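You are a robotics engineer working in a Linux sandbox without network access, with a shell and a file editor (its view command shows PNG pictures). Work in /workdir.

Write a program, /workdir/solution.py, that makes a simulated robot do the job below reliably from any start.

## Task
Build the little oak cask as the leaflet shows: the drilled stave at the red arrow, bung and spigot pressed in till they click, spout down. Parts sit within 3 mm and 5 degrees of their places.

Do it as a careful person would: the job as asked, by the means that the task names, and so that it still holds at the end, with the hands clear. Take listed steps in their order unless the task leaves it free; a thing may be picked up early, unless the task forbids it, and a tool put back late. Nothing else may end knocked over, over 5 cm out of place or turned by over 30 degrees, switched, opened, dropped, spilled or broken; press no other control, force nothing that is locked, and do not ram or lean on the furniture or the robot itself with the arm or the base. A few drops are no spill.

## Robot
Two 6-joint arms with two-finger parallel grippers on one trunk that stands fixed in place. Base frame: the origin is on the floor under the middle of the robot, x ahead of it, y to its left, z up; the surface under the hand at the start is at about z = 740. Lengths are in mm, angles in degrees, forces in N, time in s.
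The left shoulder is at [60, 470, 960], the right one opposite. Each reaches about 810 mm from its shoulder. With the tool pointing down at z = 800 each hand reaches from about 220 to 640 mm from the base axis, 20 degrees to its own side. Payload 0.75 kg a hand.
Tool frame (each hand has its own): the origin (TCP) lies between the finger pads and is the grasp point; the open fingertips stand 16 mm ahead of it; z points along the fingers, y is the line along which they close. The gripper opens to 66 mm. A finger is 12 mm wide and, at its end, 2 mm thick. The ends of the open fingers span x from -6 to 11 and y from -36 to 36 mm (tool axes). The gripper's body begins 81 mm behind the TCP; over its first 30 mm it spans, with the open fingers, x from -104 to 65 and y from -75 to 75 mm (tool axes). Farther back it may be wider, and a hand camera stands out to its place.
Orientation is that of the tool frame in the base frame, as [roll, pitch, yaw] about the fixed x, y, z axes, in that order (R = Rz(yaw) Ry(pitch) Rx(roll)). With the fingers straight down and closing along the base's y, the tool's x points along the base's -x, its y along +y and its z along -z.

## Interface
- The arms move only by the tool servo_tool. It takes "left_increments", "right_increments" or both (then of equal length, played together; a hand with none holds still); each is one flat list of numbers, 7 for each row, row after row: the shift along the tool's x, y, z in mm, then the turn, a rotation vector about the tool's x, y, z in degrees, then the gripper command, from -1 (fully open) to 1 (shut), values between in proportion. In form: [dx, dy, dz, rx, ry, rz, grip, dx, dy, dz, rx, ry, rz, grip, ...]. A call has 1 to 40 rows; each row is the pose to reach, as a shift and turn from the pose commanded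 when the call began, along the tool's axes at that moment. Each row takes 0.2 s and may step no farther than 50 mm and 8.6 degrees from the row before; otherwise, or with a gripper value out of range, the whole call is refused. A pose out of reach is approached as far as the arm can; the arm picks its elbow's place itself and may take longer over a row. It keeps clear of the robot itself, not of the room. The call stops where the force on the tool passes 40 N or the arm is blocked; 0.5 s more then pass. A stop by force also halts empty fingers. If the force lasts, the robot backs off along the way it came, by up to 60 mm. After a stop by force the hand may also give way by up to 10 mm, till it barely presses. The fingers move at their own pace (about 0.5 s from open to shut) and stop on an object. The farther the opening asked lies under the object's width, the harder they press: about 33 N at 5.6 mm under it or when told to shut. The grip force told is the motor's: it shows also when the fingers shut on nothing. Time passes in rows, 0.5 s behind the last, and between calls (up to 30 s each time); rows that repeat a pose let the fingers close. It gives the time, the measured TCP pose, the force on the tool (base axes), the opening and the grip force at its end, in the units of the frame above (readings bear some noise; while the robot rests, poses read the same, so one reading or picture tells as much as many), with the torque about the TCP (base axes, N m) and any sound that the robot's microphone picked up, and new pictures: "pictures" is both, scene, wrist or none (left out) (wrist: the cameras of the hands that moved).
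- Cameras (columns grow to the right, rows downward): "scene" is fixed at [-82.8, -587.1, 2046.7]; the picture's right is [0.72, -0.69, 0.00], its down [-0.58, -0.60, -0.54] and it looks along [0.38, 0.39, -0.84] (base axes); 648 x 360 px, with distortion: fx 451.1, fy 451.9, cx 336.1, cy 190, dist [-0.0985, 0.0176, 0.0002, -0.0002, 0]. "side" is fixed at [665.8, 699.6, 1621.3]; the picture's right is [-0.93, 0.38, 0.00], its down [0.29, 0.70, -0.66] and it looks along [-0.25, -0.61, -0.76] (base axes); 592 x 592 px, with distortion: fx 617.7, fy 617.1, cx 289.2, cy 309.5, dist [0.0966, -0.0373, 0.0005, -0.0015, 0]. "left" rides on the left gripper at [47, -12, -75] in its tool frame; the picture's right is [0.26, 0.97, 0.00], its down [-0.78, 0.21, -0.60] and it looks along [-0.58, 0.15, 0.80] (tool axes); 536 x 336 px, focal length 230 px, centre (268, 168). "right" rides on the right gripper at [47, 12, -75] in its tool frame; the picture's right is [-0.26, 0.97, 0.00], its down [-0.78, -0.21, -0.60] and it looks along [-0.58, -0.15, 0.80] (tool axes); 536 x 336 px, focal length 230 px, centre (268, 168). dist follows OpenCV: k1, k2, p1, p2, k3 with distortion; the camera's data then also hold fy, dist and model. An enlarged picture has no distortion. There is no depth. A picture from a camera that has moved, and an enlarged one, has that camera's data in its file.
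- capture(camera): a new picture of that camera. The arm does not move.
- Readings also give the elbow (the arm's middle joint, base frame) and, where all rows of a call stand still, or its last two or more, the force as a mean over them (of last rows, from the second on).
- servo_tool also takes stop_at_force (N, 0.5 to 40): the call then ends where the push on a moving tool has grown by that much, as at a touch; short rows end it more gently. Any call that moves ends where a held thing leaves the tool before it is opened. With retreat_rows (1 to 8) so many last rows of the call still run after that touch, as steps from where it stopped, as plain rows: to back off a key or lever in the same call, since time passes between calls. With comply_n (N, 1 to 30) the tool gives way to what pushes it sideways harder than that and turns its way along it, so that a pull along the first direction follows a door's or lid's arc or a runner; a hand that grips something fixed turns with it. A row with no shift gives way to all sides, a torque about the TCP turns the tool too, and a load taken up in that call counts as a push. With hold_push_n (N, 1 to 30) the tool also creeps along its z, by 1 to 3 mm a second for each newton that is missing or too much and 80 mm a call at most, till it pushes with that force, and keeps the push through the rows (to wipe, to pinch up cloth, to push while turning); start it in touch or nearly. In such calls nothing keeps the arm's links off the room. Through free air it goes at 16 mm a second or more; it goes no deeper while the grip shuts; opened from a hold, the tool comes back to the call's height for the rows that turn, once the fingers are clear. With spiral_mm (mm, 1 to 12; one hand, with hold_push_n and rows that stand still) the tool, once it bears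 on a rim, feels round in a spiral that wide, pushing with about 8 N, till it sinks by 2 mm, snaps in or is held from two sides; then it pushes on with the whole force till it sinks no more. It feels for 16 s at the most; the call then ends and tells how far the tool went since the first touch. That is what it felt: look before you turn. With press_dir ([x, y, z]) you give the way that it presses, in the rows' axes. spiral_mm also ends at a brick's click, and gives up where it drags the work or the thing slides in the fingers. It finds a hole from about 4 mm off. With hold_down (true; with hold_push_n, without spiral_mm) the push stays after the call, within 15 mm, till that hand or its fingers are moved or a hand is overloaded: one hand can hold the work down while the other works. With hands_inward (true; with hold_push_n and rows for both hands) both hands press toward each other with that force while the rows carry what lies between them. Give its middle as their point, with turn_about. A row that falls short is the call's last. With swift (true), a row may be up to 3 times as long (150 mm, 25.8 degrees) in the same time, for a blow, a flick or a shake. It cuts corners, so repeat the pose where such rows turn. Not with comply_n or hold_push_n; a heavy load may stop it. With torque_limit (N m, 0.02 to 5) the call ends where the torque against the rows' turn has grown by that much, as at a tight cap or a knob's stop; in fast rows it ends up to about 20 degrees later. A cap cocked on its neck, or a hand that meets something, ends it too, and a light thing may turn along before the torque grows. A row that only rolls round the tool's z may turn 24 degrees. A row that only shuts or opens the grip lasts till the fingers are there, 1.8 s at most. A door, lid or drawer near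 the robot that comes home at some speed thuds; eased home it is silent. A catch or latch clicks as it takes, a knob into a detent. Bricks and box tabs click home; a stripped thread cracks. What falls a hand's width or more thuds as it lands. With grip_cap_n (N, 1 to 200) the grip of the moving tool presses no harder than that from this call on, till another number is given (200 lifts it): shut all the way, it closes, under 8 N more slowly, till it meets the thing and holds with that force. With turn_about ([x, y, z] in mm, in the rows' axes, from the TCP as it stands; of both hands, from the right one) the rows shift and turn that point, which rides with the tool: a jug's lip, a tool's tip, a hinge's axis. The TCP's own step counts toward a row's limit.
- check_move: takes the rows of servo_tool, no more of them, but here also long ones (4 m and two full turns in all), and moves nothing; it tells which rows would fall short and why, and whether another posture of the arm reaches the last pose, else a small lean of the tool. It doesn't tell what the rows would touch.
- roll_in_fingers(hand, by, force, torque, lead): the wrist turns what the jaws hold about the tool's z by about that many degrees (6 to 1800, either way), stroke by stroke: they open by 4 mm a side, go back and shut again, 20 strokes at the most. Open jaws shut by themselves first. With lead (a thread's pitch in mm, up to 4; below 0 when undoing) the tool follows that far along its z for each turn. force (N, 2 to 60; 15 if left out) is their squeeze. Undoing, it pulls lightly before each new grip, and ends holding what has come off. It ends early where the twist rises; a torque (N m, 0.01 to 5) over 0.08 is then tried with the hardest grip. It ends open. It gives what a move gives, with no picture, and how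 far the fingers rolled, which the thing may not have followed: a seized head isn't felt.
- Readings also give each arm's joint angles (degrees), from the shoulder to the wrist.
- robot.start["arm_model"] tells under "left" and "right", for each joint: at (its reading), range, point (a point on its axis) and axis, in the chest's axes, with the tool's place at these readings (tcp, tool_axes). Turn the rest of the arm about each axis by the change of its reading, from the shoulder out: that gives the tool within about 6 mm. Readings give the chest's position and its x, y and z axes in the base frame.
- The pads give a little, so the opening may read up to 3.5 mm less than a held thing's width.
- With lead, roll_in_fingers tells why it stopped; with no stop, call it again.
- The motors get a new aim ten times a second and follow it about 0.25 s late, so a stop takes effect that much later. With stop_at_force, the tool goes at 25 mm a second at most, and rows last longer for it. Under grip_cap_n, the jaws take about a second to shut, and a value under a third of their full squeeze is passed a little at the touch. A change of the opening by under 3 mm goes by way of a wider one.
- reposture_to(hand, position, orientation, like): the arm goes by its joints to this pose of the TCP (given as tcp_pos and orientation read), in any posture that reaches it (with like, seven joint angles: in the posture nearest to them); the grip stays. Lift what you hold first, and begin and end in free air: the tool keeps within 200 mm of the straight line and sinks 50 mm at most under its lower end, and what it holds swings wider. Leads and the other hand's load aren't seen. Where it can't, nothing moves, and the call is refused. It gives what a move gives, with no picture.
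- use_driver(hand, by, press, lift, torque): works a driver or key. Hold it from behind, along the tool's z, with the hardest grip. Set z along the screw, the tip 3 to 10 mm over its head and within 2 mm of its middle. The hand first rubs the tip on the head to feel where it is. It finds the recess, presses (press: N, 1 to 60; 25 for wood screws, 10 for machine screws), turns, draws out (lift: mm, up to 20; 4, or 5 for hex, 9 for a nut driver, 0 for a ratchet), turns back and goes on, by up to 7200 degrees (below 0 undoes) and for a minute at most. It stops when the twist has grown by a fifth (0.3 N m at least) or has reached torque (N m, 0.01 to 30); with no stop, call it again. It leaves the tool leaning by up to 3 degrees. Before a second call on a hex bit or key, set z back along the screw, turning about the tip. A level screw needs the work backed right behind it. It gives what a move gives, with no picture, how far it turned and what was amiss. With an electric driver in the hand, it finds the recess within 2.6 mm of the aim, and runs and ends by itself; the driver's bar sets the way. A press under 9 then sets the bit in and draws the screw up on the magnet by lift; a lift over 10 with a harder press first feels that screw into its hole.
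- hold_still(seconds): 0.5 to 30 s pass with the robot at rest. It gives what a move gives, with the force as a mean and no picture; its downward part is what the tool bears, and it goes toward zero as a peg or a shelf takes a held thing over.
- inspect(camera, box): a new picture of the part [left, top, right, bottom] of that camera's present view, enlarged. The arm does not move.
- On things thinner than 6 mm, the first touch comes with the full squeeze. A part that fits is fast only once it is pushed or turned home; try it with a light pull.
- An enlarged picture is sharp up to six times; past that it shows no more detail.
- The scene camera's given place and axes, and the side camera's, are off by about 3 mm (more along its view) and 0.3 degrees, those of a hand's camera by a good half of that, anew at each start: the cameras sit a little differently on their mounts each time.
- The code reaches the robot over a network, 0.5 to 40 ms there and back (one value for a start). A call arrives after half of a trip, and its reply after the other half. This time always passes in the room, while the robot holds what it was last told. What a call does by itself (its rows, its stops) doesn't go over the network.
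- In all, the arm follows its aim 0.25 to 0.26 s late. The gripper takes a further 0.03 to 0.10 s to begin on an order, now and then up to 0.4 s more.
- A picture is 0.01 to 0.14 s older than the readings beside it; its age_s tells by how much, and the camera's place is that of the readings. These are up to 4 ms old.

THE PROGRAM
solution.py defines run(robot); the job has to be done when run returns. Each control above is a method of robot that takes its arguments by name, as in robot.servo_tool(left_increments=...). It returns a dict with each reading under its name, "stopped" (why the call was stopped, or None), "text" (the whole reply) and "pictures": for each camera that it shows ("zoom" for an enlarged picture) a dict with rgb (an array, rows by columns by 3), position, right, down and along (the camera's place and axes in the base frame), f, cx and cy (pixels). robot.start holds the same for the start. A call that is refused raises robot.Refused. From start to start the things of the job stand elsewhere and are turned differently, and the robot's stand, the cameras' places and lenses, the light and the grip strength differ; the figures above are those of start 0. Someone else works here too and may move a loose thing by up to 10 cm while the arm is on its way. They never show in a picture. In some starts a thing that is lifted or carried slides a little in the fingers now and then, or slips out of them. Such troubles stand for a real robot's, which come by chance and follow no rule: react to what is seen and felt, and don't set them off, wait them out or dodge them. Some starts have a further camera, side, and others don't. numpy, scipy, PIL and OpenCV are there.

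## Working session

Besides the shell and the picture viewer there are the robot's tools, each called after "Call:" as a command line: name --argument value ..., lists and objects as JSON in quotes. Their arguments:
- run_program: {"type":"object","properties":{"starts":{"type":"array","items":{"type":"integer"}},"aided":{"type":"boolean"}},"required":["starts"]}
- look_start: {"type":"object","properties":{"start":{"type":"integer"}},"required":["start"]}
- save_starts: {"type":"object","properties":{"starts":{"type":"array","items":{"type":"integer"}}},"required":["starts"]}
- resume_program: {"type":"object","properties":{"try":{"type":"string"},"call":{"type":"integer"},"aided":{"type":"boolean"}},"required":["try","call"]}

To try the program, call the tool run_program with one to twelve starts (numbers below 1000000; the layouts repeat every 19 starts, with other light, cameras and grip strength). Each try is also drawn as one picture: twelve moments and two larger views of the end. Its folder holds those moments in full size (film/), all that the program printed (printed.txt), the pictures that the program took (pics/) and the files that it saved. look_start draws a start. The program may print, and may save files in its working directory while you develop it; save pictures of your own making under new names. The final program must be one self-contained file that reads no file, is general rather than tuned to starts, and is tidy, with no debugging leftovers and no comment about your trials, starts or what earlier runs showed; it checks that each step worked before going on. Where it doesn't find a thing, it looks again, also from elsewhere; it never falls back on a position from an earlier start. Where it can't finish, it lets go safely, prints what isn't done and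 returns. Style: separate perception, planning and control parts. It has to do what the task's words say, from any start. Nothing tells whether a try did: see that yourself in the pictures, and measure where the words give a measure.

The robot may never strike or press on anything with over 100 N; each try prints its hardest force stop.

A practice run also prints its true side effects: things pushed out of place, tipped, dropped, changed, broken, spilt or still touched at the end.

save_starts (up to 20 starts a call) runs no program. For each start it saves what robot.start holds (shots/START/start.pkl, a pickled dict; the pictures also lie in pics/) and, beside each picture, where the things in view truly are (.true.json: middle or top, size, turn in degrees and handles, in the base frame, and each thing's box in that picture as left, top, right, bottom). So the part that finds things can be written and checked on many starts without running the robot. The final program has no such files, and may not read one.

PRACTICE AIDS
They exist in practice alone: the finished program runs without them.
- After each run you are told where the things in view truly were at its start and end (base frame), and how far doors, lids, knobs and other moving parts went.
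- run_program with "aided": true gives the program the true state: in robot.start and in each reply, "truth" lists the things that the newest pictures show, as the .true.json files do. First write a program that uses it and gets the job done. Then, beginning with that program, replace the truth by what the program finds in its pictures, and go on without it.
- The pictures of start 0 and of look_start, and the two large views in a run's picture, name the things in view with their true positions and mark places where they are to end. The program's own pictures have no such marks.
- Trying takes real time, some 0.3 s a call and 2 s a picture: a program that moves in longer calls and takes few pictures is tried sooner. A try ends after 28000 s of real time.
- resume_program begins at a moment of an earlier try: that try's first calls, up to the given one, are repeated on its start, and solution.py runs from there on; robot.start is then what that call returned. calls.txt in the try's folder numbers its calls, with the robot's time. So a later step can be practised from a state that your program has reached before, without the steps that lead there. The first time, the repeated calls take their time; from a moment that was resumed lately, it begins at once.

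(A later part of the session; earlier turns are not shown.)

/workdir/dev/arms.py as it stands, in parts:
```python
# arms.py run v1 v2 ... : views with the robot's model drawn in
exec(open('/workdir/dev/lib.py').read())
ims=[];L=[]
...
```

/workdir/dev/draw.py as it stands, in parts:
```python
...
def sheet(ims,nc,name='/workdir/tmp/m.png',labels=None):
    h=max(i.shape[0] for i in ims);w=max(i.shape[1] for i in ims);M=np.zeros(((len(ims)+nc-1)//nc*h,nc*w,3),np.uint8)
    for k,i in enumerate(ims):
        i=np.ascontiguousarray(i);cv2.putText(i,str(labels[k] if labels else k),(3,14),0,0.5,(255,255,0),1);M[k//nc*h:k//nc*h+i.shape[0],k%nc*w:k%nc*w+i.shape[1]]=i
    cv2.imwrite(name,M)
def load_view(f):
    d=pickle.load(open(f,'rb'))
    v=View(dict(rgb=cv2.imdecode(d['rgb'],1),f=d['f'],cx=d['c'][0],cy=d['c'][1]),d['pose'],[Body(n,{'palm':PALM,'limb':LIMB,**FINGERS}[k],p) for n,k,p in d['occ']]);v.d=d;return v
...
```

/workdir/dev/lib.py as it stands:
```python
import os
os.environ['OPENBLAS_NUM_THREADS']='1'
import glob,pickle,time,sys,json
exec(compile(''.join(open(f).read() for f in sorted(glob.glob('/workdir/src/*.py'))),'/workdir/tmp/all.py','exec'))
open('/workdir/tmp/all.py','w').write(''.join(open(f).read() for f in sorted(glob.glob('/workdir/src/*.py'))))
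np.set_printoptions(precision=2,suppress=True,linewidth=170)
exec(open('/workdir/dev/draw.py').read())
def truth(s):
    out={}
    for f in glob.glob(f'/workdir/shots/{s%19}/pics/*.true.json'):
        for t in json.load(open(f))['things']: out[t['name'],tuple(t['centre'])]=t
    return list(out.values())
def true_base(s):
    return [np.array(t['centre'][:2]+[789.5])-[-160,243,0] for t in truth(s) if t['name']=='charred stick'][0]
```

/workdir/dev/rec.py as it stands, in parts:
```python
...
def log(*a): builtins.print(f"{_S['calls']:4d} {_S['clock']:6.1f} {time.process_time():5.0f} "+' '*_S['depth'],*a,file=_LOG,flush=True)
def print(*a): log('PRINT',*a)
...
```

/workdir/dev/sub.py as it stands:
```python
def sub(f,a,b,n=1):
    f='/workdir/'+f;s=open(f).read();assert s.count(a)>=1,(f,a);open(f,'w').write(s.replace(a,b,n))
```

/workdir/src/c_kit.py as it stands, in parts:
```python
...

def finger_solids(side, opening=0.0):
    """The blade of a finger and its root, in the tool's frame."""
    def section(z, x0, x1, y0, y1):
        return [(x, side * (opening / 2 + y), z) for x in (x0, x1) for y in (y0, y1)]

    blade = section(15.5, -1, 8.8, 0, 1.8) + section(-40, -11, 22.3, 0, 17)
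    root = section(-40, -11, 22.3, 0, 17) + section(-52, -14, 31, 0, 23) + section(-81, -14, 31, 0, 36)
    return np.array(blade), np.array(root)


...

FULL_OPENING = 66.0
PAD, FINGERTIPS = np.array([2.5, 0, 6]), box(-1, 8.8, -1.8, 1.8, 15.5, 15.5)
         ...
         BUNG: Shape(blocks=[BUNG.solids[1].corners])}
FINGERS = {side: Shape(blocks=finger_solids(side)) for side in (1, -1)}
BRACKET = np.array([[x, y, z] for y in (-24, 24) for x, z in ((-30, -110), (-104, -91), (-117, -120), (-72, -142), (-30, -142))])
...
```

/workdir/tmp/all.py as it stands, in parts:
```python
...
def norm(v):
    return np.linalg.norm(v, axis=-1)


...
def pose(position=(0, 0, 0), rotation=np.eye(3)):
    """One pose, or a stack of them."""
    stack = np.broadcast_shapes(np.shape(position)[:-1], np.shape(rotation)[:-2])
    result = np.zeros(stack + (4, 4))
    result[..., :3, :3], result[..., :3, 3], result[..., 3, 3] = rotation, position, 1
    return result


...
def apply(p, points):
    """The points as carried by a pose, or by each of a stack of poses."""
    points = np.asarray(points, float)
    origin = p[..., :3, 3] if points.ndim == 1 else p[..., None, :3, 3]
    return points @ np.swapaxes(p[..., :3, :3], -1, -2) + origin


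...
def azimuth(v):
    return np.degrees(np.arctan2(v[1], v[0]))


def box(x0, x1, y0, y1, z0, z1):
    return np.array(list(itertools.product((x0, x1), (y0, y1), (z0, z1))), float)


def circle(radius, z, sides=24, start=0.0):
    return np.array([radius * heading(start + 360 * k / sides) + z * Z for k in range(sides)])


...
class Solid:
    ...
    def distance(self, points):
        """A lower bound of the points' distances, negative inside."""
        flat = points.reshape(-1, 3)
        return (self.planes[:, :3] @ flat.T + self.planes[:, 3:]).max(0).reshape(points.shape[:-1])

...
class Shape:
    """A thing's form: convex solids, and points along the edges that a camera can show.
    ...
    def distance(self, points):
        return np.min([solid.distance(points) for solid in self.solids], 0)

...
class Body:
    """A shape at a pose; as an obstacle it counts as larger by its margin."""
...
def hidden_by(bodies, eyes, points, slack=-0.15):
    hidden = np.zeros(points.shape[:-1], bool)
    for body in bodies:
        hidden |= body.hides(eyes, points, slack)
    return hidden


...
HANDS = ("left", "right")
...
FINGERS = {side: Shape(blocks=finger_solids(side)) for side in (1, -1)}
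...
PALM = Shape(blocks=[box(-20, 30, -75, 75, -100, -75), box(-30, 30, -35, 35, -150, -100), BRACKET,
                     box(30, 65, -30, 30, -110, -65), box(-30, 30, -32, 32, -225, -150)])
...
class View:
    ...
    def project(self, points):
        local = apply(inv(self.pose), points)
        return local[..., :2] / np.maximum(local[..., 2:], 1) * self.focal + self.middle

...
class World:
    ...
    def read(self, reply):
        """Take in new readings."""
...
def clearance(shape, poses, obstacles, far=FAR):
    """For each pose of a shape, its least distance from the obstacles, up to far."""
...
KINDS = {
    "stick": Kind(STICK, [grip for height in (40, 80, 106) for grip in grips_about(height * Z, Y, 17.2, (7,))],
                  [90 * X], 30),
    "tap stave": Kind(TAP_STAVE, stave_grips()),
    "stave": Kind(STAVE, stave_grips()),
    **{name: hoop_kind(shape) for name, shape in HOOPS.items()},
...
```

View /workdir/tmp/m.png

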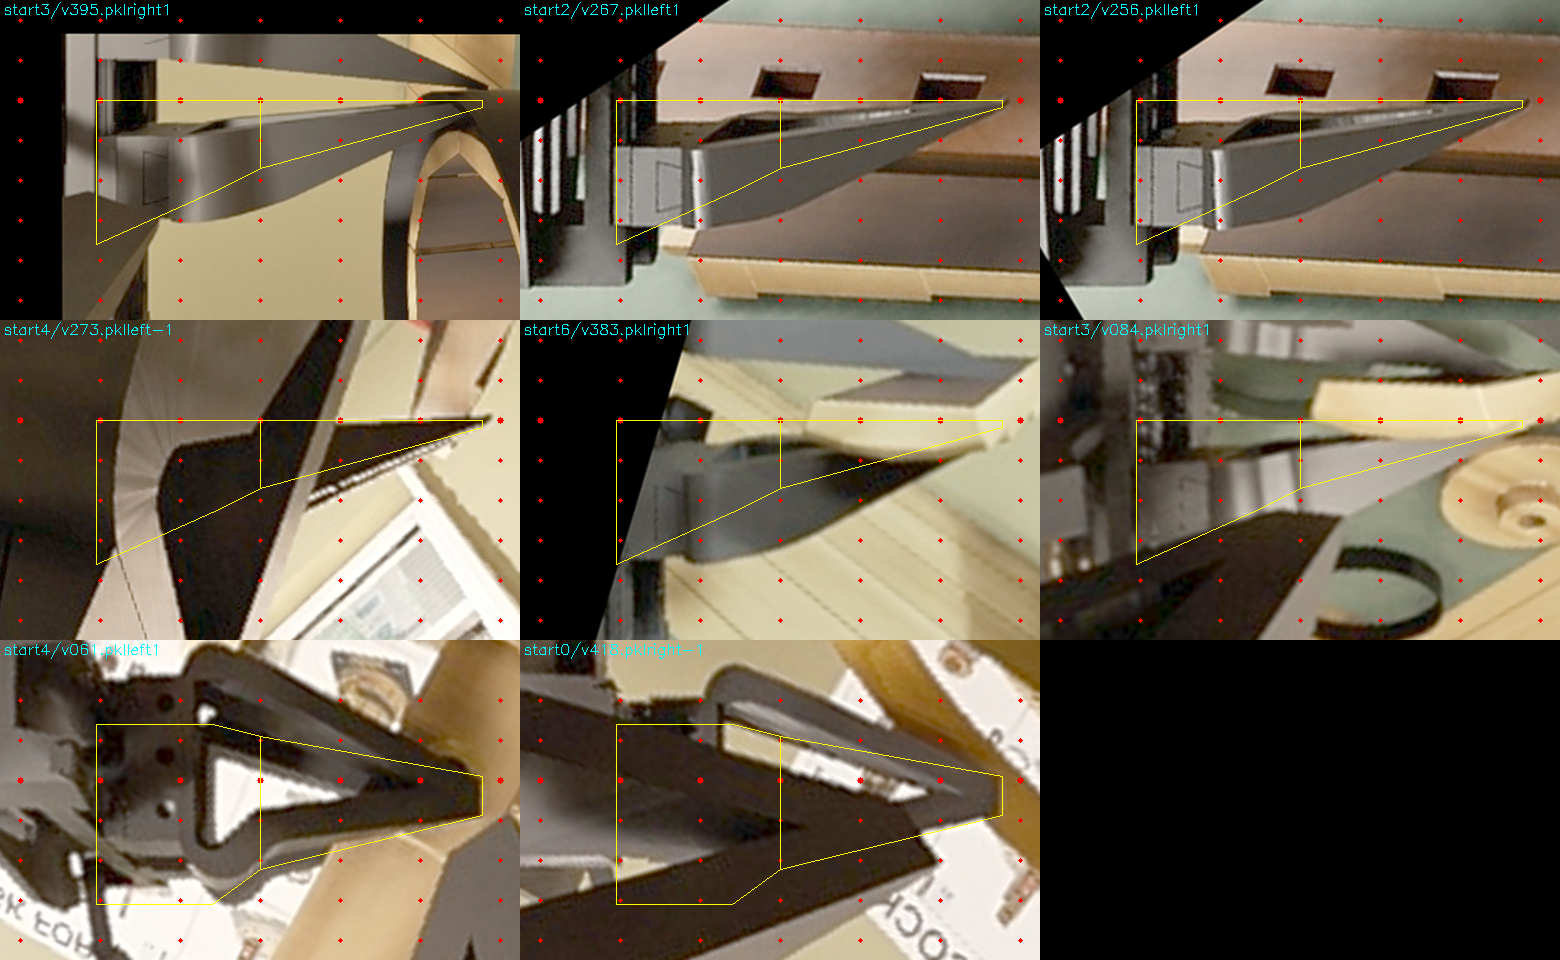

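```bash
cd /workdir && cat > tmp/a.py <<'E'
exec(open('/workdir/dev/lib.py').read())
gx,gy,gz=np.arange(-44,42,2.),np.arange(-8,48,2.),np.arange(-84,22,2.)
G=np.stack(np.meshgrid(gx,gy,gz,indexing='ij'),-1).reshape(-1,3).astype(np.float32)
px,py,pz=np.arange(-130,90,4.),np.arange(-92,93,4.),np.arange(-240,-40,4.)
P=np.stack(np.meshgrid(px,py,pz,indexing='ij'),-1).reshape(-1,3).astype(np.float32)
acc={'f':np.zeros((2,len(G))),'left':np.zeros((2,len(P))),'right':np.zeros((2,len(P)))};cnt=0
files=sorted(glob.glob('runs/019_start[02346]/v*.pkl'))
for f in files[::2]:
    d=pickle.load(open(f,'rb'))
    if d['name'] in HANDS and d['f']<231 and np.random.rand()<.5:continue
    v=load_view(f);r=v.rgb.astype(np.float32)+8
    bg=((np.abs(np.log(r[...,0]/r[...,2]))>.35)&(r.max(-1)>70))|((r[...,1]/r[...,0]>1.13)&(r[...,1]>70))
    bg=cv2.erode(bg.astype(np.uint8),np.ones((2,2)))
    T=[Body(n,KINDS[n].shape,p) for n,p,h in d['things'] if n in KINDS and (h or norm((p-d['things'][0][1])[:2,3])<70)]
    for n,k,p in d['occ']:
        if n==d['name'] or k=='limb':continue
        Q=P if k=='palm' else G*[1,k,1]
        c=apply(p,Q.mean(0));u=v.project(c);dist=(c-v.eye)@v.pose[:3,2]
        if dist<60 or (u<-50).any() or (u>v.size+50).any() or v.focal/dist<(.6 if k=='palm' else 1.):continue
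        if k!='palm' and hidden_by(T+[b for b in v.occluders if b.name!=n],v.eye,apply(p,np.array([[0,10.*k,-10],[0,15*k,-45],[-20,15*k,-45],[20,15*k,-45]]))).any():continue
        if k=='palm' and hidden_by(T,v.eye,apply(p,PALM.corners)).any():continue
        u=np.round(v.project(apply(p,Q))).astype(int);ok=((u>=0)&(u<v.size)).all(1)
        A=acc[n if k=='palm' else 'f'];A[0,ok]+=bg[u[ok,1],u[ok,0]];A[1,ok]+=1;cnt+=1
pickle.dump((acc,(gx,gy,gz),(px,py,pz)),open('tmp/carve.pkl','wb'));print(cnt,{k:a[1].max() for k,a in acc.items()})
E
time python tmp/a.py; cat > tmp/b.py <<'E'
exec(open('/workdir/dev/lib.py').read())
acc,(gx,gy,gz),(px,py,pz)=pickle.load(open('tmp/carve.pkl','rb'))
F=(acc['f'][0]/(acc['f'][1]+1e-6)).reshape(len(gx),len(gy),len(gz));ims=[];L=[]
def sl(F,ax,ay,z,S,shape):
    im=cv2.applyColorMap(np.clip(F.T*900,0,255).astype(np.uint8),cv2.COLORMAP_JET);st=ax[1]-ax[0]
    im=cv2.resize(im,None,fx=S*st,fy=S*st,interpolation=cv2.INTER_LINEAR)
    xx,yy=np.meshgrid(ax[0]-st/2+np.arange(im.shape[1])/S,ay[0]-st/2+np.arange(im.shape[0])/S)
    m=(shape.distance(np.stack([xx,yy,z+0*xx],-1))<0).astype(np.uint8)
    cv2.drawContours(im,cv2.findContours(m,cv2.RETR_LIST,cv2.CHAIN_APPROX_NONE)[0],-1,(255,255,255),1)
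    g=10 if st==2 else 20
    for x in range(-120,101,g):
        for y in range(-80,81,g):cv2.circle(im,(int((x-ax[0]+st/2)*S),int((y-ay[0]+st/2)*S)),3 if x==0==y else 1,(0,0,0),-1)
    return im
for z in(14,6,0,-10,-20,-30,-40,-46,-52,-58,-66,-74):ims.append(sl(F[:,:,list(gz).index(z)],gx,gy,z,4.5,FINGERS[1]));L.append(z)
sheet(ims,4,labels=L);a=cv2.imread('tmp/m.png');ims=[];L=[]
A=acc['left'].reshape(2,len(px),len(py),len(pz))+acc['right'].reshape(2,len(px),len(py),len(pz))[:,:,::-1];F=A[0]/(A[1]+1e-6)
for z in(-56,-64,-72,-80,-88,-96,-104,-116,-128,-140,-160,-200):ims.append(sl(F[:,:,list(pz).index(z)],px,py,z,1.75,PALM));L.append(z)
sheet(ims,4,labels=L);b=cv2.imread('tmp/m.png');w=min(a.shape[1],b.shape[1]);cv2.imwrite('tmp/m.png',np.vstack([a[:,:w],b[:,:w]]))
E
python tmp/b.py
```

```text
941 {'f': np.float64(754.0), 'left': np.float64(82.0), 'right': np.float64(90.0)}
real	1m7.045s
user	0m50.916s
sys	0m1.695s
```

View /workdir/tmp/m.png

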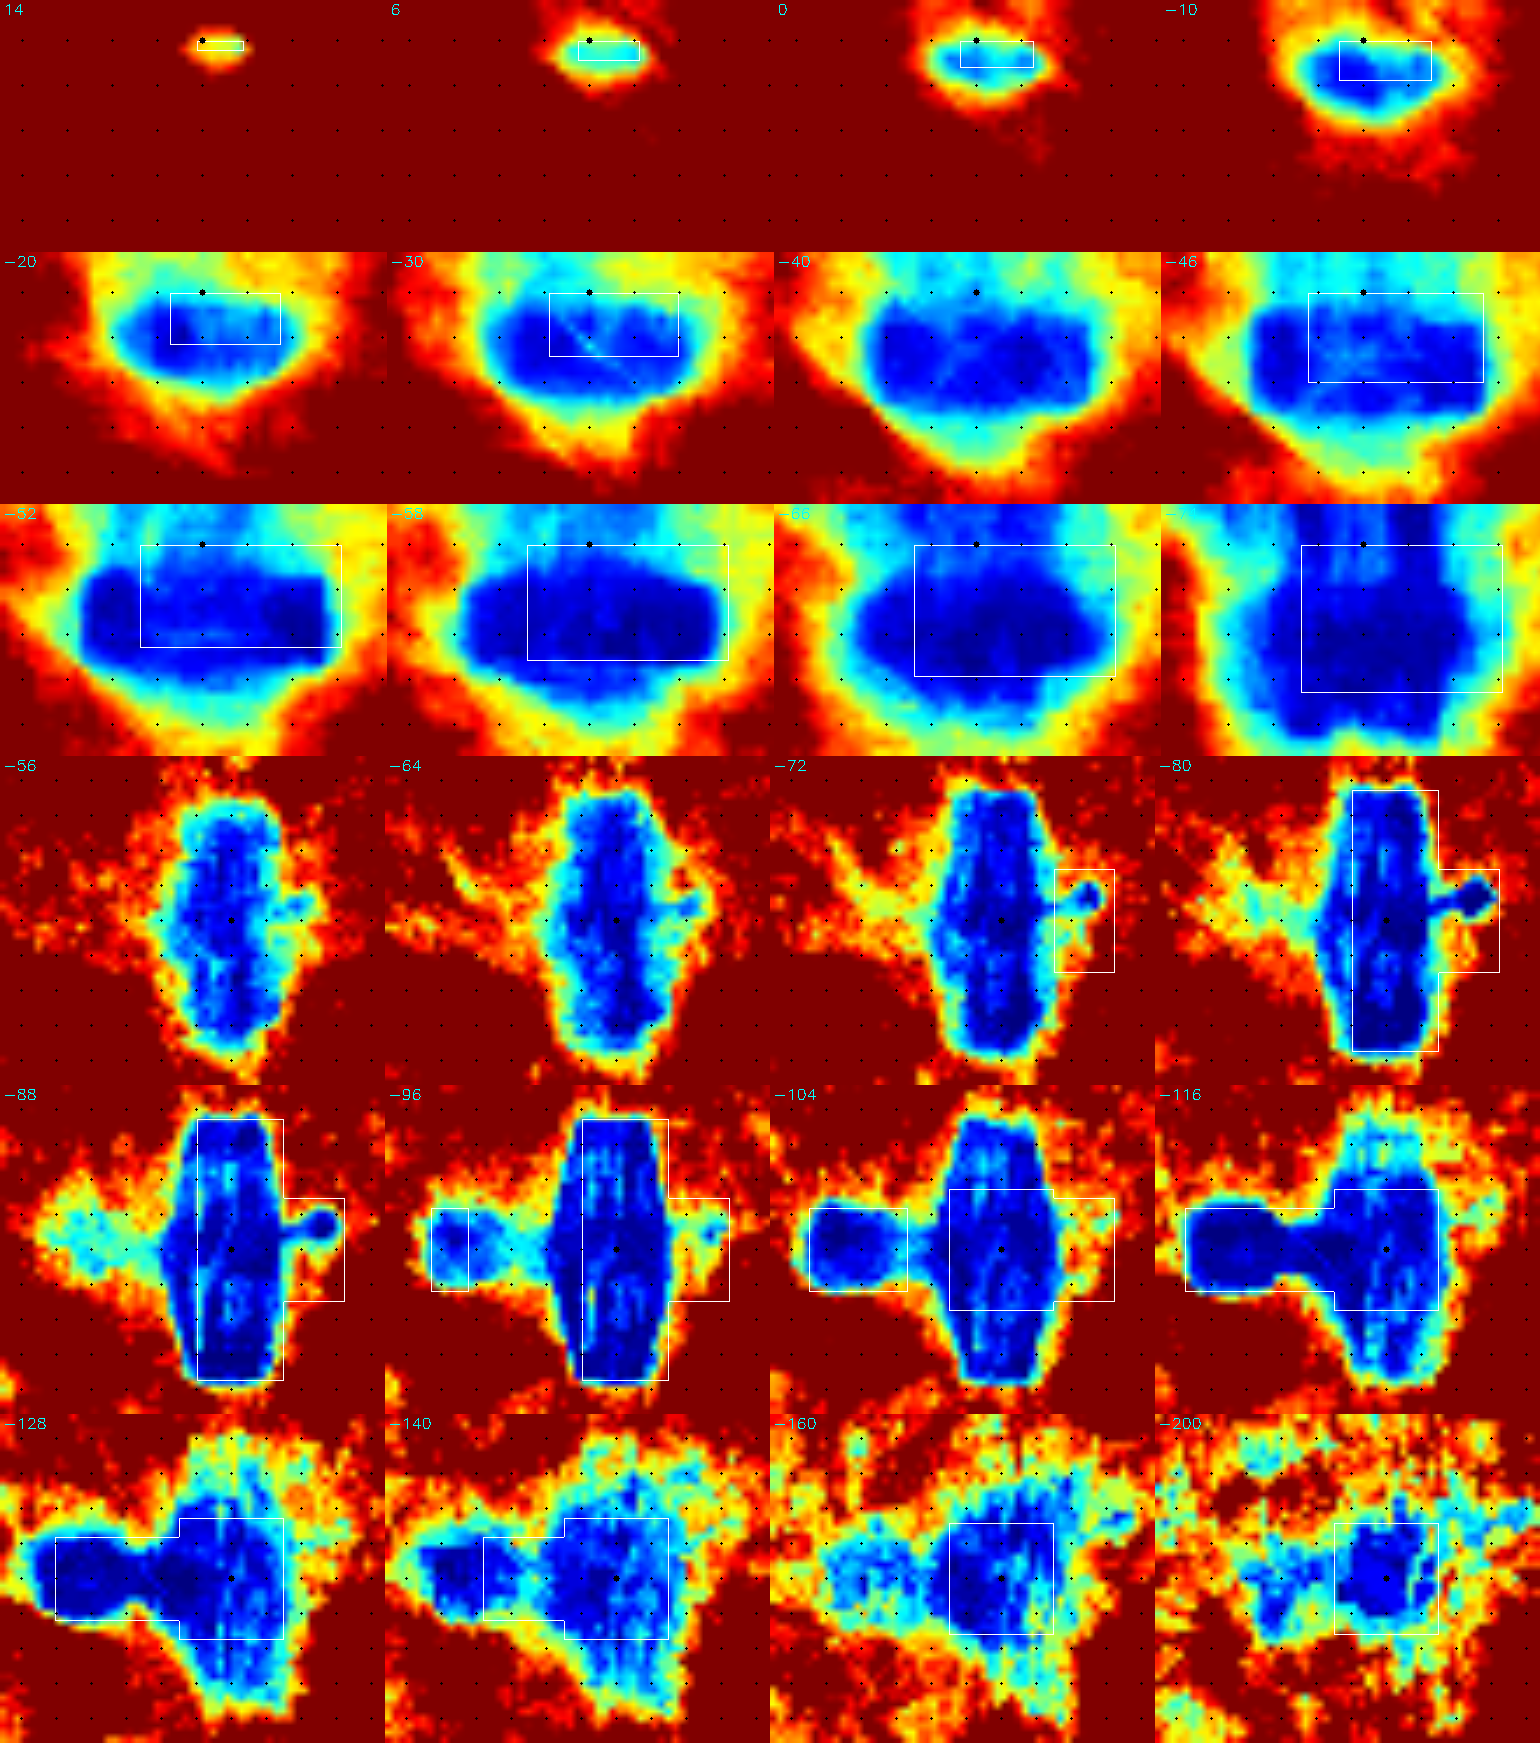

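```bash
cd /workdir && cp -r src old/src6_pre && cat dev/sub.py && python - <<'E'
exec(open('dev/sub.py').read())
f='src/c_kit.py'
s=open(f).read()
a=s.index('def finger_solids');b=s.index('FULL_OPENING = 66.0')
s=s[:a]+'''def finger_solid(side, *sections):
    """A piece of a finger in the tool's frame, from cross-sections (z, least x, most x, least y, most y)."""
    return np.array([(x, side * y, z) for z, x0, x1, y0, y1 in sections for x in (x0, x1) for y in (y0, y1)])


def finger_shape(side):
    tip, knuckle = (15.5, -1, 8.8, 0, 1.8), (-42, -22.5, 26, 3.5, 26)
    return Shape(blocks=[finger_solid(side, tip, (0, -6.8, 13.4, 0, 8.3), knuckle),
                         finger_solid(side, knuckle, (-56, -28, 30, 4.5, 30), (-81, -18, 22, 4, 40))])


def open_fingers_shape():
    """The edges by which a hand's camera finds its own place on the hand."""
    def both(*sections):
        return [finger_solid(side, *sections) + side * FULL_OPENING / 2 * Y for side in (1, -1)]

    knuckle, window = (-40, -11, 22.3, 0, 17), np.array([[4.5, 0, -5.1], [14.1, 0, -40], [-2.2, 0, -40]])
    return Shape(both((15.5, -1, 8.8, 0, 1.8), knuckle),
                 [(window + side * FULL_OPENING / 2 * Y, -side * Y) for side in (1, -1)],
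                 both(knuckle, (-52, -14, 31, 0, 23), (-81, -14, 31, 0, 36)), 1.5)


'''+s[b:]
a=s.index('FINGERS = {side');b=s.index('LIMB = ')
s=s[:a]+'''FINGERS = {side: finger_shape(side) for side in (1, -1)}
RAIL = np.vstack([box(-19, 22, -76, 76, -110, -77), box(-36, 30, -15, 15, -110, -77)])
BRACKET = np.array([[x, y, z] for y in (-24, 24) for x, z in ((-30, -110), (-104, -91), (-117, -120), (-108, -145), (-30, -145))])
PALM = Shape(blocks=[RAIL, box(-30, 32, -40, 40, -150, -110), BRACKET,
                     box(30, 63, -24, 24, -95, -65), box(-30, 30, -32, 32, -225, -150)])
'''+s[b:]
open(f,'w').write(s)
E
cat > tmp/a.py <<'E'
exec(open('/workdir/dev/lib.py').read())
import re
def bodies(d):return [Body(n,KINDS[n].shape,p) for n,p,h in d['things'] if n in KINDS and not h]
for s in(0,2,3,4,6):
    L=open(f'runs/019_start{s}/log.txt').read().split('\n');last=None
    for k,l in enumerate(L):
        t=l[17:].strip()
        if t.startswith('insertion'):ins=l[:4]+' '+t[10:15]+re.search(r'S\(.*?\)',t)[0];hand=re.search(r'G\((\w+)',t)[1];seen=False
        if re.match(r'v\d+',t):last=int(t.split()[0][1:])
        if t.startswith('lean') and ' -5.' in t[:30] and not seen:seen=1
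        elif t.startswith('miss [') and seen==1:
            seen=2;d=pickle.load(open(f'runs/019_start{s}/v{last:03d}.pkl','rb'));out=[]
            for n,kk,p in d['occ']:
                if n==hand and kk!='limb':
                    c=[(clearance(PALM if kk=='palm' else FINGERS[kk],p[None],[b])[0],b.name+'%d'%azimuth(b.pose[:3,3]-d['things'][0][1][:3,3])) for b in bodies(d)];out.append(f'{kk}: {min(c)[0]:5.1f} {min(c)[1]:12s}')
            print(s,f'{ins:22s}',t.split(']')[0][6:11],*out)
E
python tmp/a.py
```

```text
def sub(f,a,b,n=1):
    f='/workdir/'+f;s=open(f).read();assert s.count(a)>=1,(f,a);open(f,'w').write(s.replace(a,b,n))
0   73 stickS(0)         1.13  palm:  25.0 brass hoop-117 1:  25.0 brass hoop-117 -1:  25.0 brass hoop-117
0  118 tap sS(180)       0.72  palm:  25.0 brass hoop-117 1:  23.3 stick-80     -1:  25.0 brass hoop-117
0  385 staveS(72)        1.23  1:   8.4 stave36      -1:   4.8 stave36     
0  484 staveS(108)       5.43  palm:  25.0 brass hoop-117 1:   1.5 tap stave179 -1:   5.9 stave71     
2   69 stickS(0)         -0.1  1:  25.0 brass hoop-114 -1:  25.0 brass hoop-114
2  115 tap sS(180)       0.18  palm:  25.0 brass hoop-114 1:  25.0 brass hoop-114 -1:  23.0 stick-41    
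2  151 staveS(0)         -0.15 palm:  25.0 brass hoop-114 1:  20.4 stick-41     -1:  25.0 brass hoop-114
2  365 staveS(72)        0.06  1:  12.9 stave36      -1:   9.1 stave36     
2  514 staveS(108)       11.22 palm:  25.0 brass hoop-114 1:   1.3 tap stave-179 -1:   6.9 stave72     
2  571 staveS(-108)      9.65  palm:  25.0 brass hoop-114 1:   3.2 stave-71     -1:   1.3 stave-71    
2  708 staveS(-144)      -0.18 palm:  25.0 brass hoop-114 1:  -3.0 tap stave179 -1:   0.5 tap stave179
3  458 staveS(108)       0.28  palm:  25.0 brass hoop-115 1:   4.1 tap stave-179 -1:   8.6 stave72     
3  591 staveS(-108)      1.01  palm:  25.0 brass hoop-115 1:   7.6 stave-71     -1:   4.1 tap stave-179
3  660 staveS(144)       0.32  palm:  25.0 brass hoop-115 1:   2.6 tap stave-179 -1:  -0.3 tap stave-179
3  739 staveS(-144)      1.22  palm:  25.0 brass hoop-115 1:  -2.4 stave-107    -1:   6.1 stave-107   
4   71 stickS(0)         0.61  1:  25.0 brass hoop-115 -1:  25.0 brass hoop-115
4  113 tap sS(180)       0.29  palm:  25.0 brass hoop-115 1:  25.0 brass hoop-115 -1:  22.1 stick169    
4  220 staveS(36)        -0.05 1:   7.8 stave0       -1:   4.0 stave0      
4  361 staveS(-36)       -0.07 palm:  25.0 brass hoop-115 1:   5.1 stave0       -1:   3.0 stave0      
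4  551 staveS(108)       12.82 palm:  25.0 brass hoop-115 1:   1.3 tap stave-179 -1:   5.7 stave72     
4  648 staveS(-108)      9.08  palm:  25.0 brass hoop-115 1:   2.9 stave-71     -1:   1.6 stave-71    
6   68 stickS(0)         0.45  palm:  25.0 brass hoop-117 1:  25.0 brass hoop-117 -1:  25.0 brass hoop-117
6  212 staveS(36)        -0.94 palm:  23.7 tap stave-179 1:  12.1 stave0       -1:   8.5 stave0      
6  491 staveS(-36)       1.28  palm:  25.0 brass hoop-117 1:   4.1 stave0       -1:   2.2 stave0      
6  555 staveS(72)        -0.97 1:   8.1 stave36      -1:   4.4 stave36     
6  799 staveS(-108)      1.3   palm:  25.0 brass hoop-116 1:   6.7 stave-71     -1:   4.7 stave-71    
```

```bash
cd /workdir && for s in 0 2 3 4 6; do echo "== $s"; grep -E "take |grip .* 0.0 |STOPPED|heard|slipped|pass_on" runs/019_start$s/log.txt | cut -c1-5,18-150 | grep -B2 -A1 -E "STOPPED|heard"; done; cut -c1-200 runs/019_start4/log.txt | awk '$1>=250 && $1<=280'
```

```text
== 0
== 2
 296   take stave@[-117.  105.  -32.] G(right,w43,o61,c3.2,f-1,p[-10.   3.  21.],y[0.16 0.94 0.29],z[ 0.91 -0.25  0.32])
 303    grip right 0.0 -> 30.8 F [-0.7, 1.0, 4.7]
 304    STOPPED servo_tool stopped in row 4 (right hand): the held thing left the tool; the commanded pose is now the measured one
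 304   PRINT Setback: the stave has slipped out.
--
 395   take stave@[-18. 249. -32.] G(left,w37,o49,c0.9,f-1,p[-8. -0. 62.],y[0.   1.   0.04],z[ 0.96 -0.01  0.27])
 401    grip left 0.0 -> 30.8 F [-4.4, 1.9, 4.3]
 402    STOPPED servo_tool stopped in row 5 (left hand): the held thing left the tool; the commanded pose is now the measured one
 402   PRINT Setback: the stave has slipped out.
 421   take stave@[-16. 248. -34.] G(left,w36,o48,c1.2,f-1,p[-9. -0. 45.],y[ 0.06  1.   -0.  ],z[ 0.88 -0.05  0.48])
 427    grip left 0.0 -> 31.7 F [-5.8, 1.2, 4.1]
 428    STOPPED servo_tool stopped in row 5 (left hand): the held thing left the tool; the commanded pose is now the measured one
 428   PRINT Setback: the stave has slipped out.
--
 677    grip left 0.0 -> 32.3 F [-4.0, 1.9, 2.9]
 679   pass_on stave@[-17. 263.  -7.] G(right,w15,o66,c0.0,f16,p[ 0.  0. 30.],y[1. 0. 0.],z[0.   0.97 0.26]) .
 688    STOPPED servo_tool stopped in row 2 (left hand): the held thing left the tool; the commanded pose is now the measured one
 688    grip right 0.0 -> 13.0 F [0.8, -0.2, -0.7]
== 3
 488   take stave@[-28. 328. -31.] G(left,w38,o45,c1.3,f-1,p[-5. -0. 15.],y[ 0.08 -1.   -0.01],z[0.99 0.08 0.13])
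 494    grip left 0.0 -> 34.7 F [-1.9, 1.1, 4.9]
 495    STOPPED servo_tool stopped in row 7 (left hand): the held thing left the tool; the commanded pose is now the measured one
 495   PRINT Setback: the stave has slipped out.
--
 534   take stave@[-17. 302. -35.] G(left,w35,o47,c1.2,f-1,p[-6.  0. 91.],y[-0.02 -1.   -0.03],z[ 1.   -0.02  0.05])
 540    grip left 0.0 -> 32.3 F [0.7, 0.5, 4.8]
 541    STOPPED servo_tool stopped in row 6 (left hand): the held thing left the tool; the commanded pose is now the measured one
 541   PRINT Setback: the stave has slipped out.
--
 614   take stave@[-115.  419.  -35.] G(left,w38,o56,c1.5,f-1,p[-7. -1. 12.],y[ 0.07 -1.   -0.01],z[0.98 0.06 0.17])
 620    grip left 0.0 -> 33.2 F [-3.5, 3.7, 3.7]
 621    STOPPED servo_tool stopped in row 5 (left hand): the held thing left the tool; the commanded pose is now the measured one
 621   PRINT Setback: the stave has slipped out.
== 4
 267    grip left 0.0 -> 31.8 F [-8.2, 1.2, 2.4]
 269   pass_on stave@[ 64. 304.   7.] G(right,w12,o66,c0.5,f215,p[ -1.   0. 110.],y[-1. -0. -0.],z[ 0.    0.71 -0.71]) .
 273    STOPPED servo_tool stopped in row 17 (left hand): the held thing left the tool; the commanded pose is now the measured one
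 273    TEXT heard: thud, thud, thud
 273   pass_on stave@[-149.   40.  130.] G(right,w9,o66,c0.8,f282,p[ -2.   0. 135.],y[-1. -0. -0.],z[ 0.    0.71 -0.71]) .
--
 586   take stave@[117. 462. -45.] G(left,w37,o55,c0.4,f-1,p[-8. -0. 62.],y[0.   1.   0.04],z[ 0.96 -0.01  0.27])
 592    grip left 0.0 -> 34.5 F [-8.7, -1.2, 2.3]
 593    STOPPED servo_tool stopped in row 6 (left hand): the held thing left the tool; the commanded pose is now the measured one
 593   PRINT Setback: the stave has slipped out.
== 6
 251  617.3   227   v126 left f230 | kit 380/0.72/380 d1.2,0.1
 253  625.9   228   v127 left f230 | kit 113/0.54/113 d2.2,0.1
 255  629.4   229   v128 left f230 | kit 90/0.56/90 d3.3,0.2
 257  637.2   229   v129 scene f1474 | kit 396/0.70/396 d0.0,0.0
 258  637.2   253  check_on stave@[ 63. 306. -17.]
 258  637.2   253   v130 side f901 | kit 630/0.71/630 d0.1,0.0
 260  665.1   254   v131 left f230 | kit 212/0.67/212 d1.1,0.2 | stave 70/0.62/70 d1.3,1.7
 261  665.1   257  take stave@[ 63. 306. -16.] G(left,w37,o55,c0.4,f-1,p[-8. -0. 62.],y[0.   1.   0.04],z[ 0.96 -0.01  0.27])
 261  665.1   257   v132 left f463 | kit 47/0.76/47 d0.1,0.0 | stave 109/0.71/109 d0.2,0.6
 263  673.8   258   v133 left f230 | kit 80/0.68/80 d1.9,0.2 | stave 56/0.65/56 d0.7,1.0
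 265  676.6   259   v134 left f230 | kit 54/0.65/54 d1.3,0.1 | stave 54/0.67/54 d0.3,0.6
 267  680.5   259   grip left 0.0 -> 31.8 F [-8.2, 1.2, 2.4]
 268  682.3   259   find_in_hand stave@[ 61. 306.   7.]
 269  682.3   260  v135 left f230 | kit 50/0.67/50 d1.5,0.1 | stave 57/0.80/10 d3.2,2.1
 269  682.3   260  == CK stave S(-36) seated 4
 269  682.3   262  pass_on stave@[ 64. 304.   7.] G(right,w12,o66,c0.5,f215,p[ -1.   0. 110.],y[-1. -0. -0.],z[ 0.    0.71 -0.71]) .
 271  691.4   264   v136 left f230 | kit 124/0.64/124 d1.4,0.3 | stave 56/0.78/56 d1.5,2.0
 273  701.8   264   STOPPED servo_tool stopped in row 17 (left hand): the held thing left the tool; the commanded pose is now the measured one
 273  701.8   264   TEXT heard: thud, thud, thud
 273  701.8   264   TEXT stopped in row 17 (left hand): the held thing left the tool; the commanded pose is now the measured one
 273  701.8   264   SHORT right [-2.62 -8.86 -0.87 10.25 -3.94 -1.82] clock: 701.8 ; left_tcp_pos: [371.8, 82.4, 938.4] ; left_orientation: [-174.0, 17.4, 82.7] ; left_force: [1.6, -1.6, 0.4] ; left_w
 273  701.8   264  PRINT Setback: the right arm was stopped on its way.
 273  701.8   264  == CK stave S(-36) seated 4
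 273  701.8   266  pass_on stave@[-149.   40.  130.] G(right,w9,o66,c0.8,f282,p[ -2.   0. 135.],y[-1. -0. -0.],z[ 0.    0.71 -0.71]) .
 274  712.5   266   SHORT right [-3.73 -1.41  1.    3.44 -0.64 -2.98] clock: 712.5 ; left_tcp_pos: [371.7, 82.5, 938.3] ; left_orientation: [-174.0, 17.4, 82.7] ; left_force: [-0.8, -0.2, 0.1] ; left_
 277  716.2   266  PRINT Setback: the stave has slipped out.
 277  716.2   266  recover stave@[-143.   38.  138.]
 277  716.2   266   forget stave@[-143.   38.  138.]
 277  716.2   266   take_stock . . 5
 279  718.6   268    v137 left f230 | kit 310/0.70/310 d0.2,0.1
```

```bash
cd /workdir && for s in 0 2 3 4 6; do echo "== $s"; grep -E "take |grip .* 0.0 |STOPPED" runs/019_start$s/log.txt | cut -c1-5,18-150 | grep -A2 "take" | awk '/take/{printf "\n%s",$0;n=0;next} /grip/&&n==0{printf " -> %s",$6;n=1} /STOPPED/{printf " SLIP"}' | sed -e 's/  */ /g'; done
```

```text
== 0

 60 take stick@[-161. 241. 24.] G(left,w17,o35,c0.0,f23,p[ 1. 2. 42.],y[ 0.87 -0.5 -0. ],z[-0.35 -0.61 -0.71])
 65 take stick@[-161. 246. 25.] G(left,w17,o35,c0.0,f19,p[-1. -2. 42.],y[ 0.87 -0.5 0. ],z[ 0.35 0.61 -0.71]) -> 15.9
 110 take tap stave@[-70. 191. 47.] G(left,w15,o33,c0.0,f72,p[ 0. 0. 58.],y[-1. -0. -0.],z[ 0. 0.87 -0.5 ]) -> 13.3
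 145 take stave@[ 36. 243. 46.] G(left,w12,o30,c0.0,f210,p[ -1. 0. 110.],y[1. 0. 0.],z[ 0. 0.26 -0.97]) -> 11.0
 206 take stave@[-43. 160. -14.] G(right,w44,o62,c2.4,f-1,p[8. 1. 9.],y[-0.01 -0.96 -0.28],z[-0.61 -0.22 0.76]) -> 36.1
 282 take stave@[-55. 254. -16.] G(left,w34,o52,c0.2,f157,p[-1. 0. 85.],y[-0. -1. 0.],z[0.97 0. 0.26]) -> 33.2
 350 take stave@[-106. 427. -24.] G(left,w34,o52,c0.2,f157,p[-1. 0. 85.],y[-0. -1. 0.],z[0.97 0. 0.26]) -> 33.1
 417 take stave@[-11. 370. -30.] G(left,w37,o55,c0.5,f-1,p[ 6. -0. 46.],y[-0. -1. -0.03],z[-0.84 -0.02 0.54]) -> 34.9
 462 take stave@[-121. 384. -34.] G(left,w36,o54,c0.5,f-1,p[-8. 0. 45.],y[-0.01 -1. 0.02],z[ 1. -0.01 0.01]) -> 34.5
 526 take stave@[121. 91. -37.] G(left,w40,o58,c1.2,f-1,p[-6. -2. 12.],y[-0.06 0.99 -0.14],z[0.6 0.15 0.79]) -> 34.8
 580 take stave@[112. 274. -29.] G(left,w37,o55,c2.3,f-1,p[-6. 2. 65.],y[-0.29 -0.96 -0.04],z[ 0.91 -0.29 0.29]) -> 33.2
 626 take stave@[155. 329. -35.] G(left,w36,o54,c0.2,f49,p[ 7. 0. 28.],y[-0. -1. -0.],z[-0.87 0. 0.5 ]) -> 34.6
 698 take iron hoop@[ 47. -387. -31.] G(right,w2,o20,c0.0,f11,p[ 28. -55. 19.],y[ 0.5 -0.87 0. ],z[ 0.61 0.35 -0.71]) -> 1.5
 784 take steel hoop@[-159. -95. -32.] G(right,w2,o20,c0.0,f0,p[-58. 13. 15.],y[ 0.97 -0.26 0. ],z[ 0.18 0.68 -0.71]) -> 2.7
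 823 take brass hoop@[-164. -316. -32.] G(right,w2,o20,c0.0,f11,p[-56. -12. 15.],y[-0.97 -0.26 0. ],z[ 0.18 -0.68 -0.71]) -> 1.9
 860 take lid@[ 82. -179. -25.] G(right,w40,o58,c0.0,f31,p[-1. -1. 19.],y[ 0.87 -0.5 0. ],z[ 0.35 0.61 -0.71]) -> 39.0== 2

 60 take stick@[-161. 242. 28.] G(left,w17,o35,c0.0,f19,p[-1. -2. 42.],y[ 0.87 -0.5 0. ],z[ 0.35 0.61 -0.71]) -> 16.1
 107 take tap stave@[-70. 191. 47.] G(left,w12,o30,c0.0,f210,p[ -1. 0. 110.],y[1. 0. 0.],z[ 0. 0.26 -0.97]) -> 10.6
 143 take stave@[-70. 299. 47.] G(left,w12,o30,c0.3,f131,p[-1. 0. 86.],y[-1. -0. 0.],z[ 0. -0.71 -0.71]) -> 10.7
 189 take stave@[ 97. 369. -22.] G(left,w34,o52,c0.2,f187,p[ 5. 0. 84.],y[-0. -1. -0.],z[-0.87 0. 0.5 ]) -> 33.2
 250 take stave@[-166. 349. -30.] G(left,w36,o54,c0.2,f48,p[ 7. 0. 28.],y[0. 1. 0.],z[-0.87 0. 0.5 ]) -> 34.3
 296 take stave@[-117. 105. -32.] G(right,w43,o61,c3.2,f-1,p[-10. 3. 21.],y[0.16 0.94 0.29],z[ 0.91 -0.25 0.32]) -> 30.8 SLIP
 325 take stave@[119. 81. -33.] G(left,w38,o56,c0.8,f-1,p[ 9. 1. 15.],y[ 0.07 -1. 0.05],z[-0.78 -0.03 0.63]) -> 36.2
 395 take stave@[-18. 249. -32.] G(left,w37,o49,c0.9,f-1,p[-8. -0. 62.],y[0. 1. 0.04],z[ 0.96 -0.01 0.27]) -> 30.8 SLIP
 421 take stave@[-16. 248. -34.] G(left,w36,o48,c1.2,f-1,p[-9. -0. 45.],y[ 0.06 1. -0. ],z[ 0.88 -0.05 0.48]) -> 31.7 SLIP
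 446 take stave@[ 90. 294. -31.] G(left,w37,o55,c0.6,f-1,p[-3. 1. 33.],y[-0.07 -1. 0.03],z[ 0.98 -0.08 -0.2 ]) -> 34.5
 492 take stave@[-107. 109. -32.] G(left,w36,o54,c0.4,f-1,p[-5. 0. 49.],y[-0.01 -1. 0.01],z[ 0.99 -0.01 0.11]) -> 34.3
 549 take stave@[-72. 499. -42.] G(left,w36,o54,c0.2,f112,p[ 8. 0. 57.],y[0. 1. 0.],z[-0.97 0. 0.26]) -> 34.7
 610 take stave@[149. 230. -34.] G(left,w42,o60,c1.5,f-1,p[ 7. -1. 12.],y[ 0.03 0.98 -0.22],z[-0.8 0.15 0.57]) -> 36.2
 670 take stave@[-17. 263. -33.] G(left,w36,o48,c1.0,f-1,p[ -8. -0. 114.],y[ 0.02 -1. 0.06],z[0.98 0.03 0.2 ]) -> 32.3 SLIP
 751 take iron hoop@[ 120. -351. -37.] G(right,w2,o20,c0.0,f11,p[-33. -52. 19.],y[-0.5 -0.87 0. ],z[ 0.61 -0.35 -0.71])
 757 take iron hoop@[ 123. -352. -33.] G(right,w2,o20,c0.0,f11,p[-19. -59. 19.],y[-0.26 -0.97 0. ],z[ 0.68 -0.18 -0.71]) -> 1.6
 839 take steel hoop@[-118. -180. -32.] G(right,w2,o20,c0.0,f11,p[ 13. -58. 15.],y[ 0.26 -0.97 0. ],z[ 0.68 0.18 -0.71]) -> 2.4
 875 take brass hoop@[-149. -330. -32.] G(right,w2,o20,c0.0,f11,p[ 26. -51. 15.],y[ 0.5 -0.87 0. ],z[ 0.61 0.35 -0.71]) -> 3.0== 3

 61 take stick@[-161. 244. 24.] G(left,w17,o35,c0.0,f53,p[-2. 0. 82.],y[0. 1. 0.],z[ 0.71 0. -0.71]) -> 16.2
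 100 take tap stave@[-71. 190. 48.] G(left,w9,o28,c0.0,f281,p[ -2. 0. 135.],y[1. 0. 0.],z[ 0. 0.71 -0.71]) -> 8.1
 144 take stave@[-70. 243. 47.] G(left,w9,o28,c0.0,f276,p[ -2. 0. 135.],y[1. 0. 0.],z[ 0. -0. -1.]) -> 10.9
 193 take stave@[ 35. 299. 46.] G(left,w12,o30,c0.0,f209,p[ -1. 0. 110.],y[-1. -0. 0.],z[ 0. -0. -1.]) -> 10.7
 276 take stave@[127. 156. -3.] G(left,w37,o55,c1.1,f-1,p[-5. 1. 23.],y[0.18 0.98 0.05],z[ 0.95 -0.18 0.24]) -> 35.4
 319 take stave@[-18. 268. -14.] G(left,w34,o52,c0.3,f156,p[-1. 0. 85.],y[0. 1. 0.],z[0.97 0. 0.26]) -> 33.1
 377 take stave@[-73. 90. -24.] G(left,w18,o36,c0.5,f-1,p[ 1. 3. 16.],y[ 0.98 -0.17 0.03],z[-0.16 -0.79 0.59]) -> 16.1
 437 take stave@[ 82. 394. -35.] G(left,w36,o54,c0.4,f-1,p[-10. 0. 39.],y[-0.01 1. 0. ],z[0.8 0.01 0.6 ]) -> 32.1
 488 take stave@[-28. 328. -31.] G(left,w38,o45,c1.3,f-1,p[-5. -0. 15.],y[ 0.08 -1. -0.01],z[0.99 0.08 0.13]) -> 34.7 SLIP
 534 take stave@[-17. 302. -35.] G(left,w35,o47,c1.2,f-1,p[-6. 0. 91.],y[-0.02 -1. -0.03],z[ 1. -0.02 0.05]) -> 32.3 SLIP
 559 take stave@[-16. 301. -32.] G(left,w34,o46,c1.3,f-1,p[-4. 1. 78.],y[ 0.14 0.99 -0. ],z[ 0.9 -0.13 0.41]) -> 32.0
 614 take stave@[-115. 419. -35.] G(left,w38,o56,c1.5,f-1,p[-7. -1. 12.],y[ 0.07 -1. -0.01],z[0.98 0.06 0.17]) -> 33.2 SLIP
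 640 take stave@[-112. 416. -34.] G(left,w36,o54,c0.9,f-1,p[-7. -1. 29.],y[-0.12 0.99 -0. ],z[ 0.95 0.11 -0.28]) -> 34.1
 692 take stave@[-114. 464. -45.] G(left,w36,o54,c0.4,f-1,p[-10. 0. 39.],y[-0.01 1. 0. ],z[0.8 0.01 0.6 ]) -> 33.8
 788 take iron hoop@[ 31. -366. -30.] G(right,w2,o20,c0.0,f4,p[43. 44. 20.],y[-0.71 -0.71 0. ],z[ 0.18 -0.18 -0.97]) -> 2.1
 867 take steel hoop@[-158. -166. -32.] G(right,w2,o20,c0.0,f4,p[41. 43. 16.],y[-0.71 -0.71 0. ],z[ 0.18 -0.18 -0.97]) -> 2.3== 4

 63 take stick@[-162. 242. 25.] G(left,w17,o35,c0.0,f21,p[ 0. 2. 43.],y[ 1. -0. -0.],z[-0. -0.5 -0.87]) -> 16.3
 105 take tap stave@[-70. 191. 47.] G(left,w15,o33,c0.0,f71,p[ 0. 0. 58.],y[1. 0. 0.],z[ 0. 0.87 -0.5 ]) -> 13.4
 139 take stave@[132. 129. -13.] G(left,w36,o54,c0.4,f46,p[ 8. 0. 29.],y[0. 1. 0.],z[-0.97 0. 0.26]) -> 34.8
 186 take stave@[ 52. 199. -13.] G(left,w34,o52,c0.2,f184,p[ 5. 0. 85.],y[0. 1. 0.],z[-0.97 0. 0.26]) -> 33.2
 261 take stave@[ 63. 306. -16.] G(left,w37,o55,c0.4,f-1,p[-8. -0. 62.],y[0. 1. 0.04],z[ 0.96 -0.01 0.27]) -> 31.8 SLIP
 296 take stave@[-38. 333. -17.] G(left,w15,o33,c0.0,f17,p[ 0. 0. 30.],y[1. 0. 0.],z[0. 0.87 0.5 ])
 339 take stave@[ 84. 343. -32.] G(left,w36,o54,c0.4,f43,p[ 8. 0. 31.],y[ 0. -1. -0.],z[-0.97 0. -0.26]) -> 34.5
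 404 take stave@[-13. 334. -34.] G(left,w35,o53,c0.7,f-1,p[ -8. -0. 125.],y[ 0. 1. -0.05],z[ 0.79 -0.04 -0.61]) -> 32.5
 466 take stave@[-187. 441. -41.] G(left,w34,o52,c0.4,f182,p[ 5. 0. 86.],y[0. 1. 0.],z[-1. 0. -0.]) -> 33.2
 531 take stave@[124. 447. -33.] G(left,w37,o55,c1.1,f-1,p[-3. 1. 46.],y[-0.19 -0.98 -0.05],z[ 0.98 -0.18 -0.13]) -> 33.9
 586 take stave@[117. 462. -45.] G(left,w37,o55,c0.4,f-1,p[-8. -0. 62.],y[0. 1. 0.04],z[ 0.96 -0.01 0.27]) -> 34.5 SLIP
 612 take stave@[115. 452. -44.] G(left,w36,o54,c0.5,f-1,p[-9. -0. 45.],y[ 0.06 1. -0. ],z[ 0.88 -0.05 0.48]) -> 34.0
 706 take stave@[139. 283. -43.] G(left,w43,o61,c4.3,f-1,p[11. -0. 7.],y[0.14 0.96 0.26],z[-0.83 0.25 -0.5 ]) -> 38.5== 6

 60 take stick@[-161. 245. 25.] G(left,w17,o35,c0.0,f22,p[ 0. 2. 42.],y[-1. 0. 0.],z[-0. -0.71 -0.71]) -> 16.3
 102 take tap stave@[-71. 190. 48.] G(left,w12,o30,c0.0,f212,p[ -1. 0. 110.],y[1. 0. 0.],z[ 0. 0.5 -0.87]) -> 10.7
 138 take stave@[-70. 243. 45.] G(left,w12,o30,c1.0,f202,p[ -1. 0. 110.],y[1. 0. 0.],z[ 0. -0.71 -0.71]) -> 10.6
 174 take stave@[ 36. 135. 45.] G(left,w9,o28,c0.0,f285,p[ -2. 0. 135.],y[1. 0. 0.],z[ 0. 0.97 -0.26]) -> 8.2
 242 take stave@[ 68. 189. -12.] G(left,w39,o57,c0.5,f-1,p[ 8. -0. 17.],y[0.08 0.99 0.06],z[-0.93 0.1 -0.36]) -> 36.3
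 517 take stave@[-57. 144. -13.] G(left,w36,o54,c0.2,f49,p[ 7. 0. 28.],y[-0. -1. -0.],z[-0.87 0. 0.5 ]) -> 34.8
 590 take stave@[ 78. 255. -18.] G(left,w34,o52,c0.2,f156,p[-1. 0. 85.],y[0. 1. 0.],z[0.97 0. 0.26]) -> 33.0
 642 take stave@[ 26. 405. -30.] G(left,w34,o52,c0.2,f257,p[ 5. 0. 110.],y[ 0. -1. -0.],z[-1. 0. -0.]) -> 33.1
 728 take stave@[194. 369. -41.] G(left,w36,o54,c0.2,f49,p[ 7. 0. 28.],y[-0. -1. -0.],z[-0.87 0. 0.5 ]) -> 34.7
 759 take stave@[ 29. 491. -42.] G(left,w36,o54,c0.2,f46,p[ 8. 0. 29.],y[0. 1. 0.],z[-0.97 0. 0.26]) -> 34.7
 830 take stave@[212. 428. -45.] G(left,w36,o54,c0.5,f-1,p[-7. -0. 25.],y[ 0.01 1. -0.03],z[0.82 0.01 0.57]) -> 34.6
 911 take stave@[130. 238. -38.] G(left,w38,o56,c1.2,f-1,p[-6. 1. 12.],y[ 0.19 0.98 -0.03],z[ 0.89 -0.16 0.43]) -> 35.2
```

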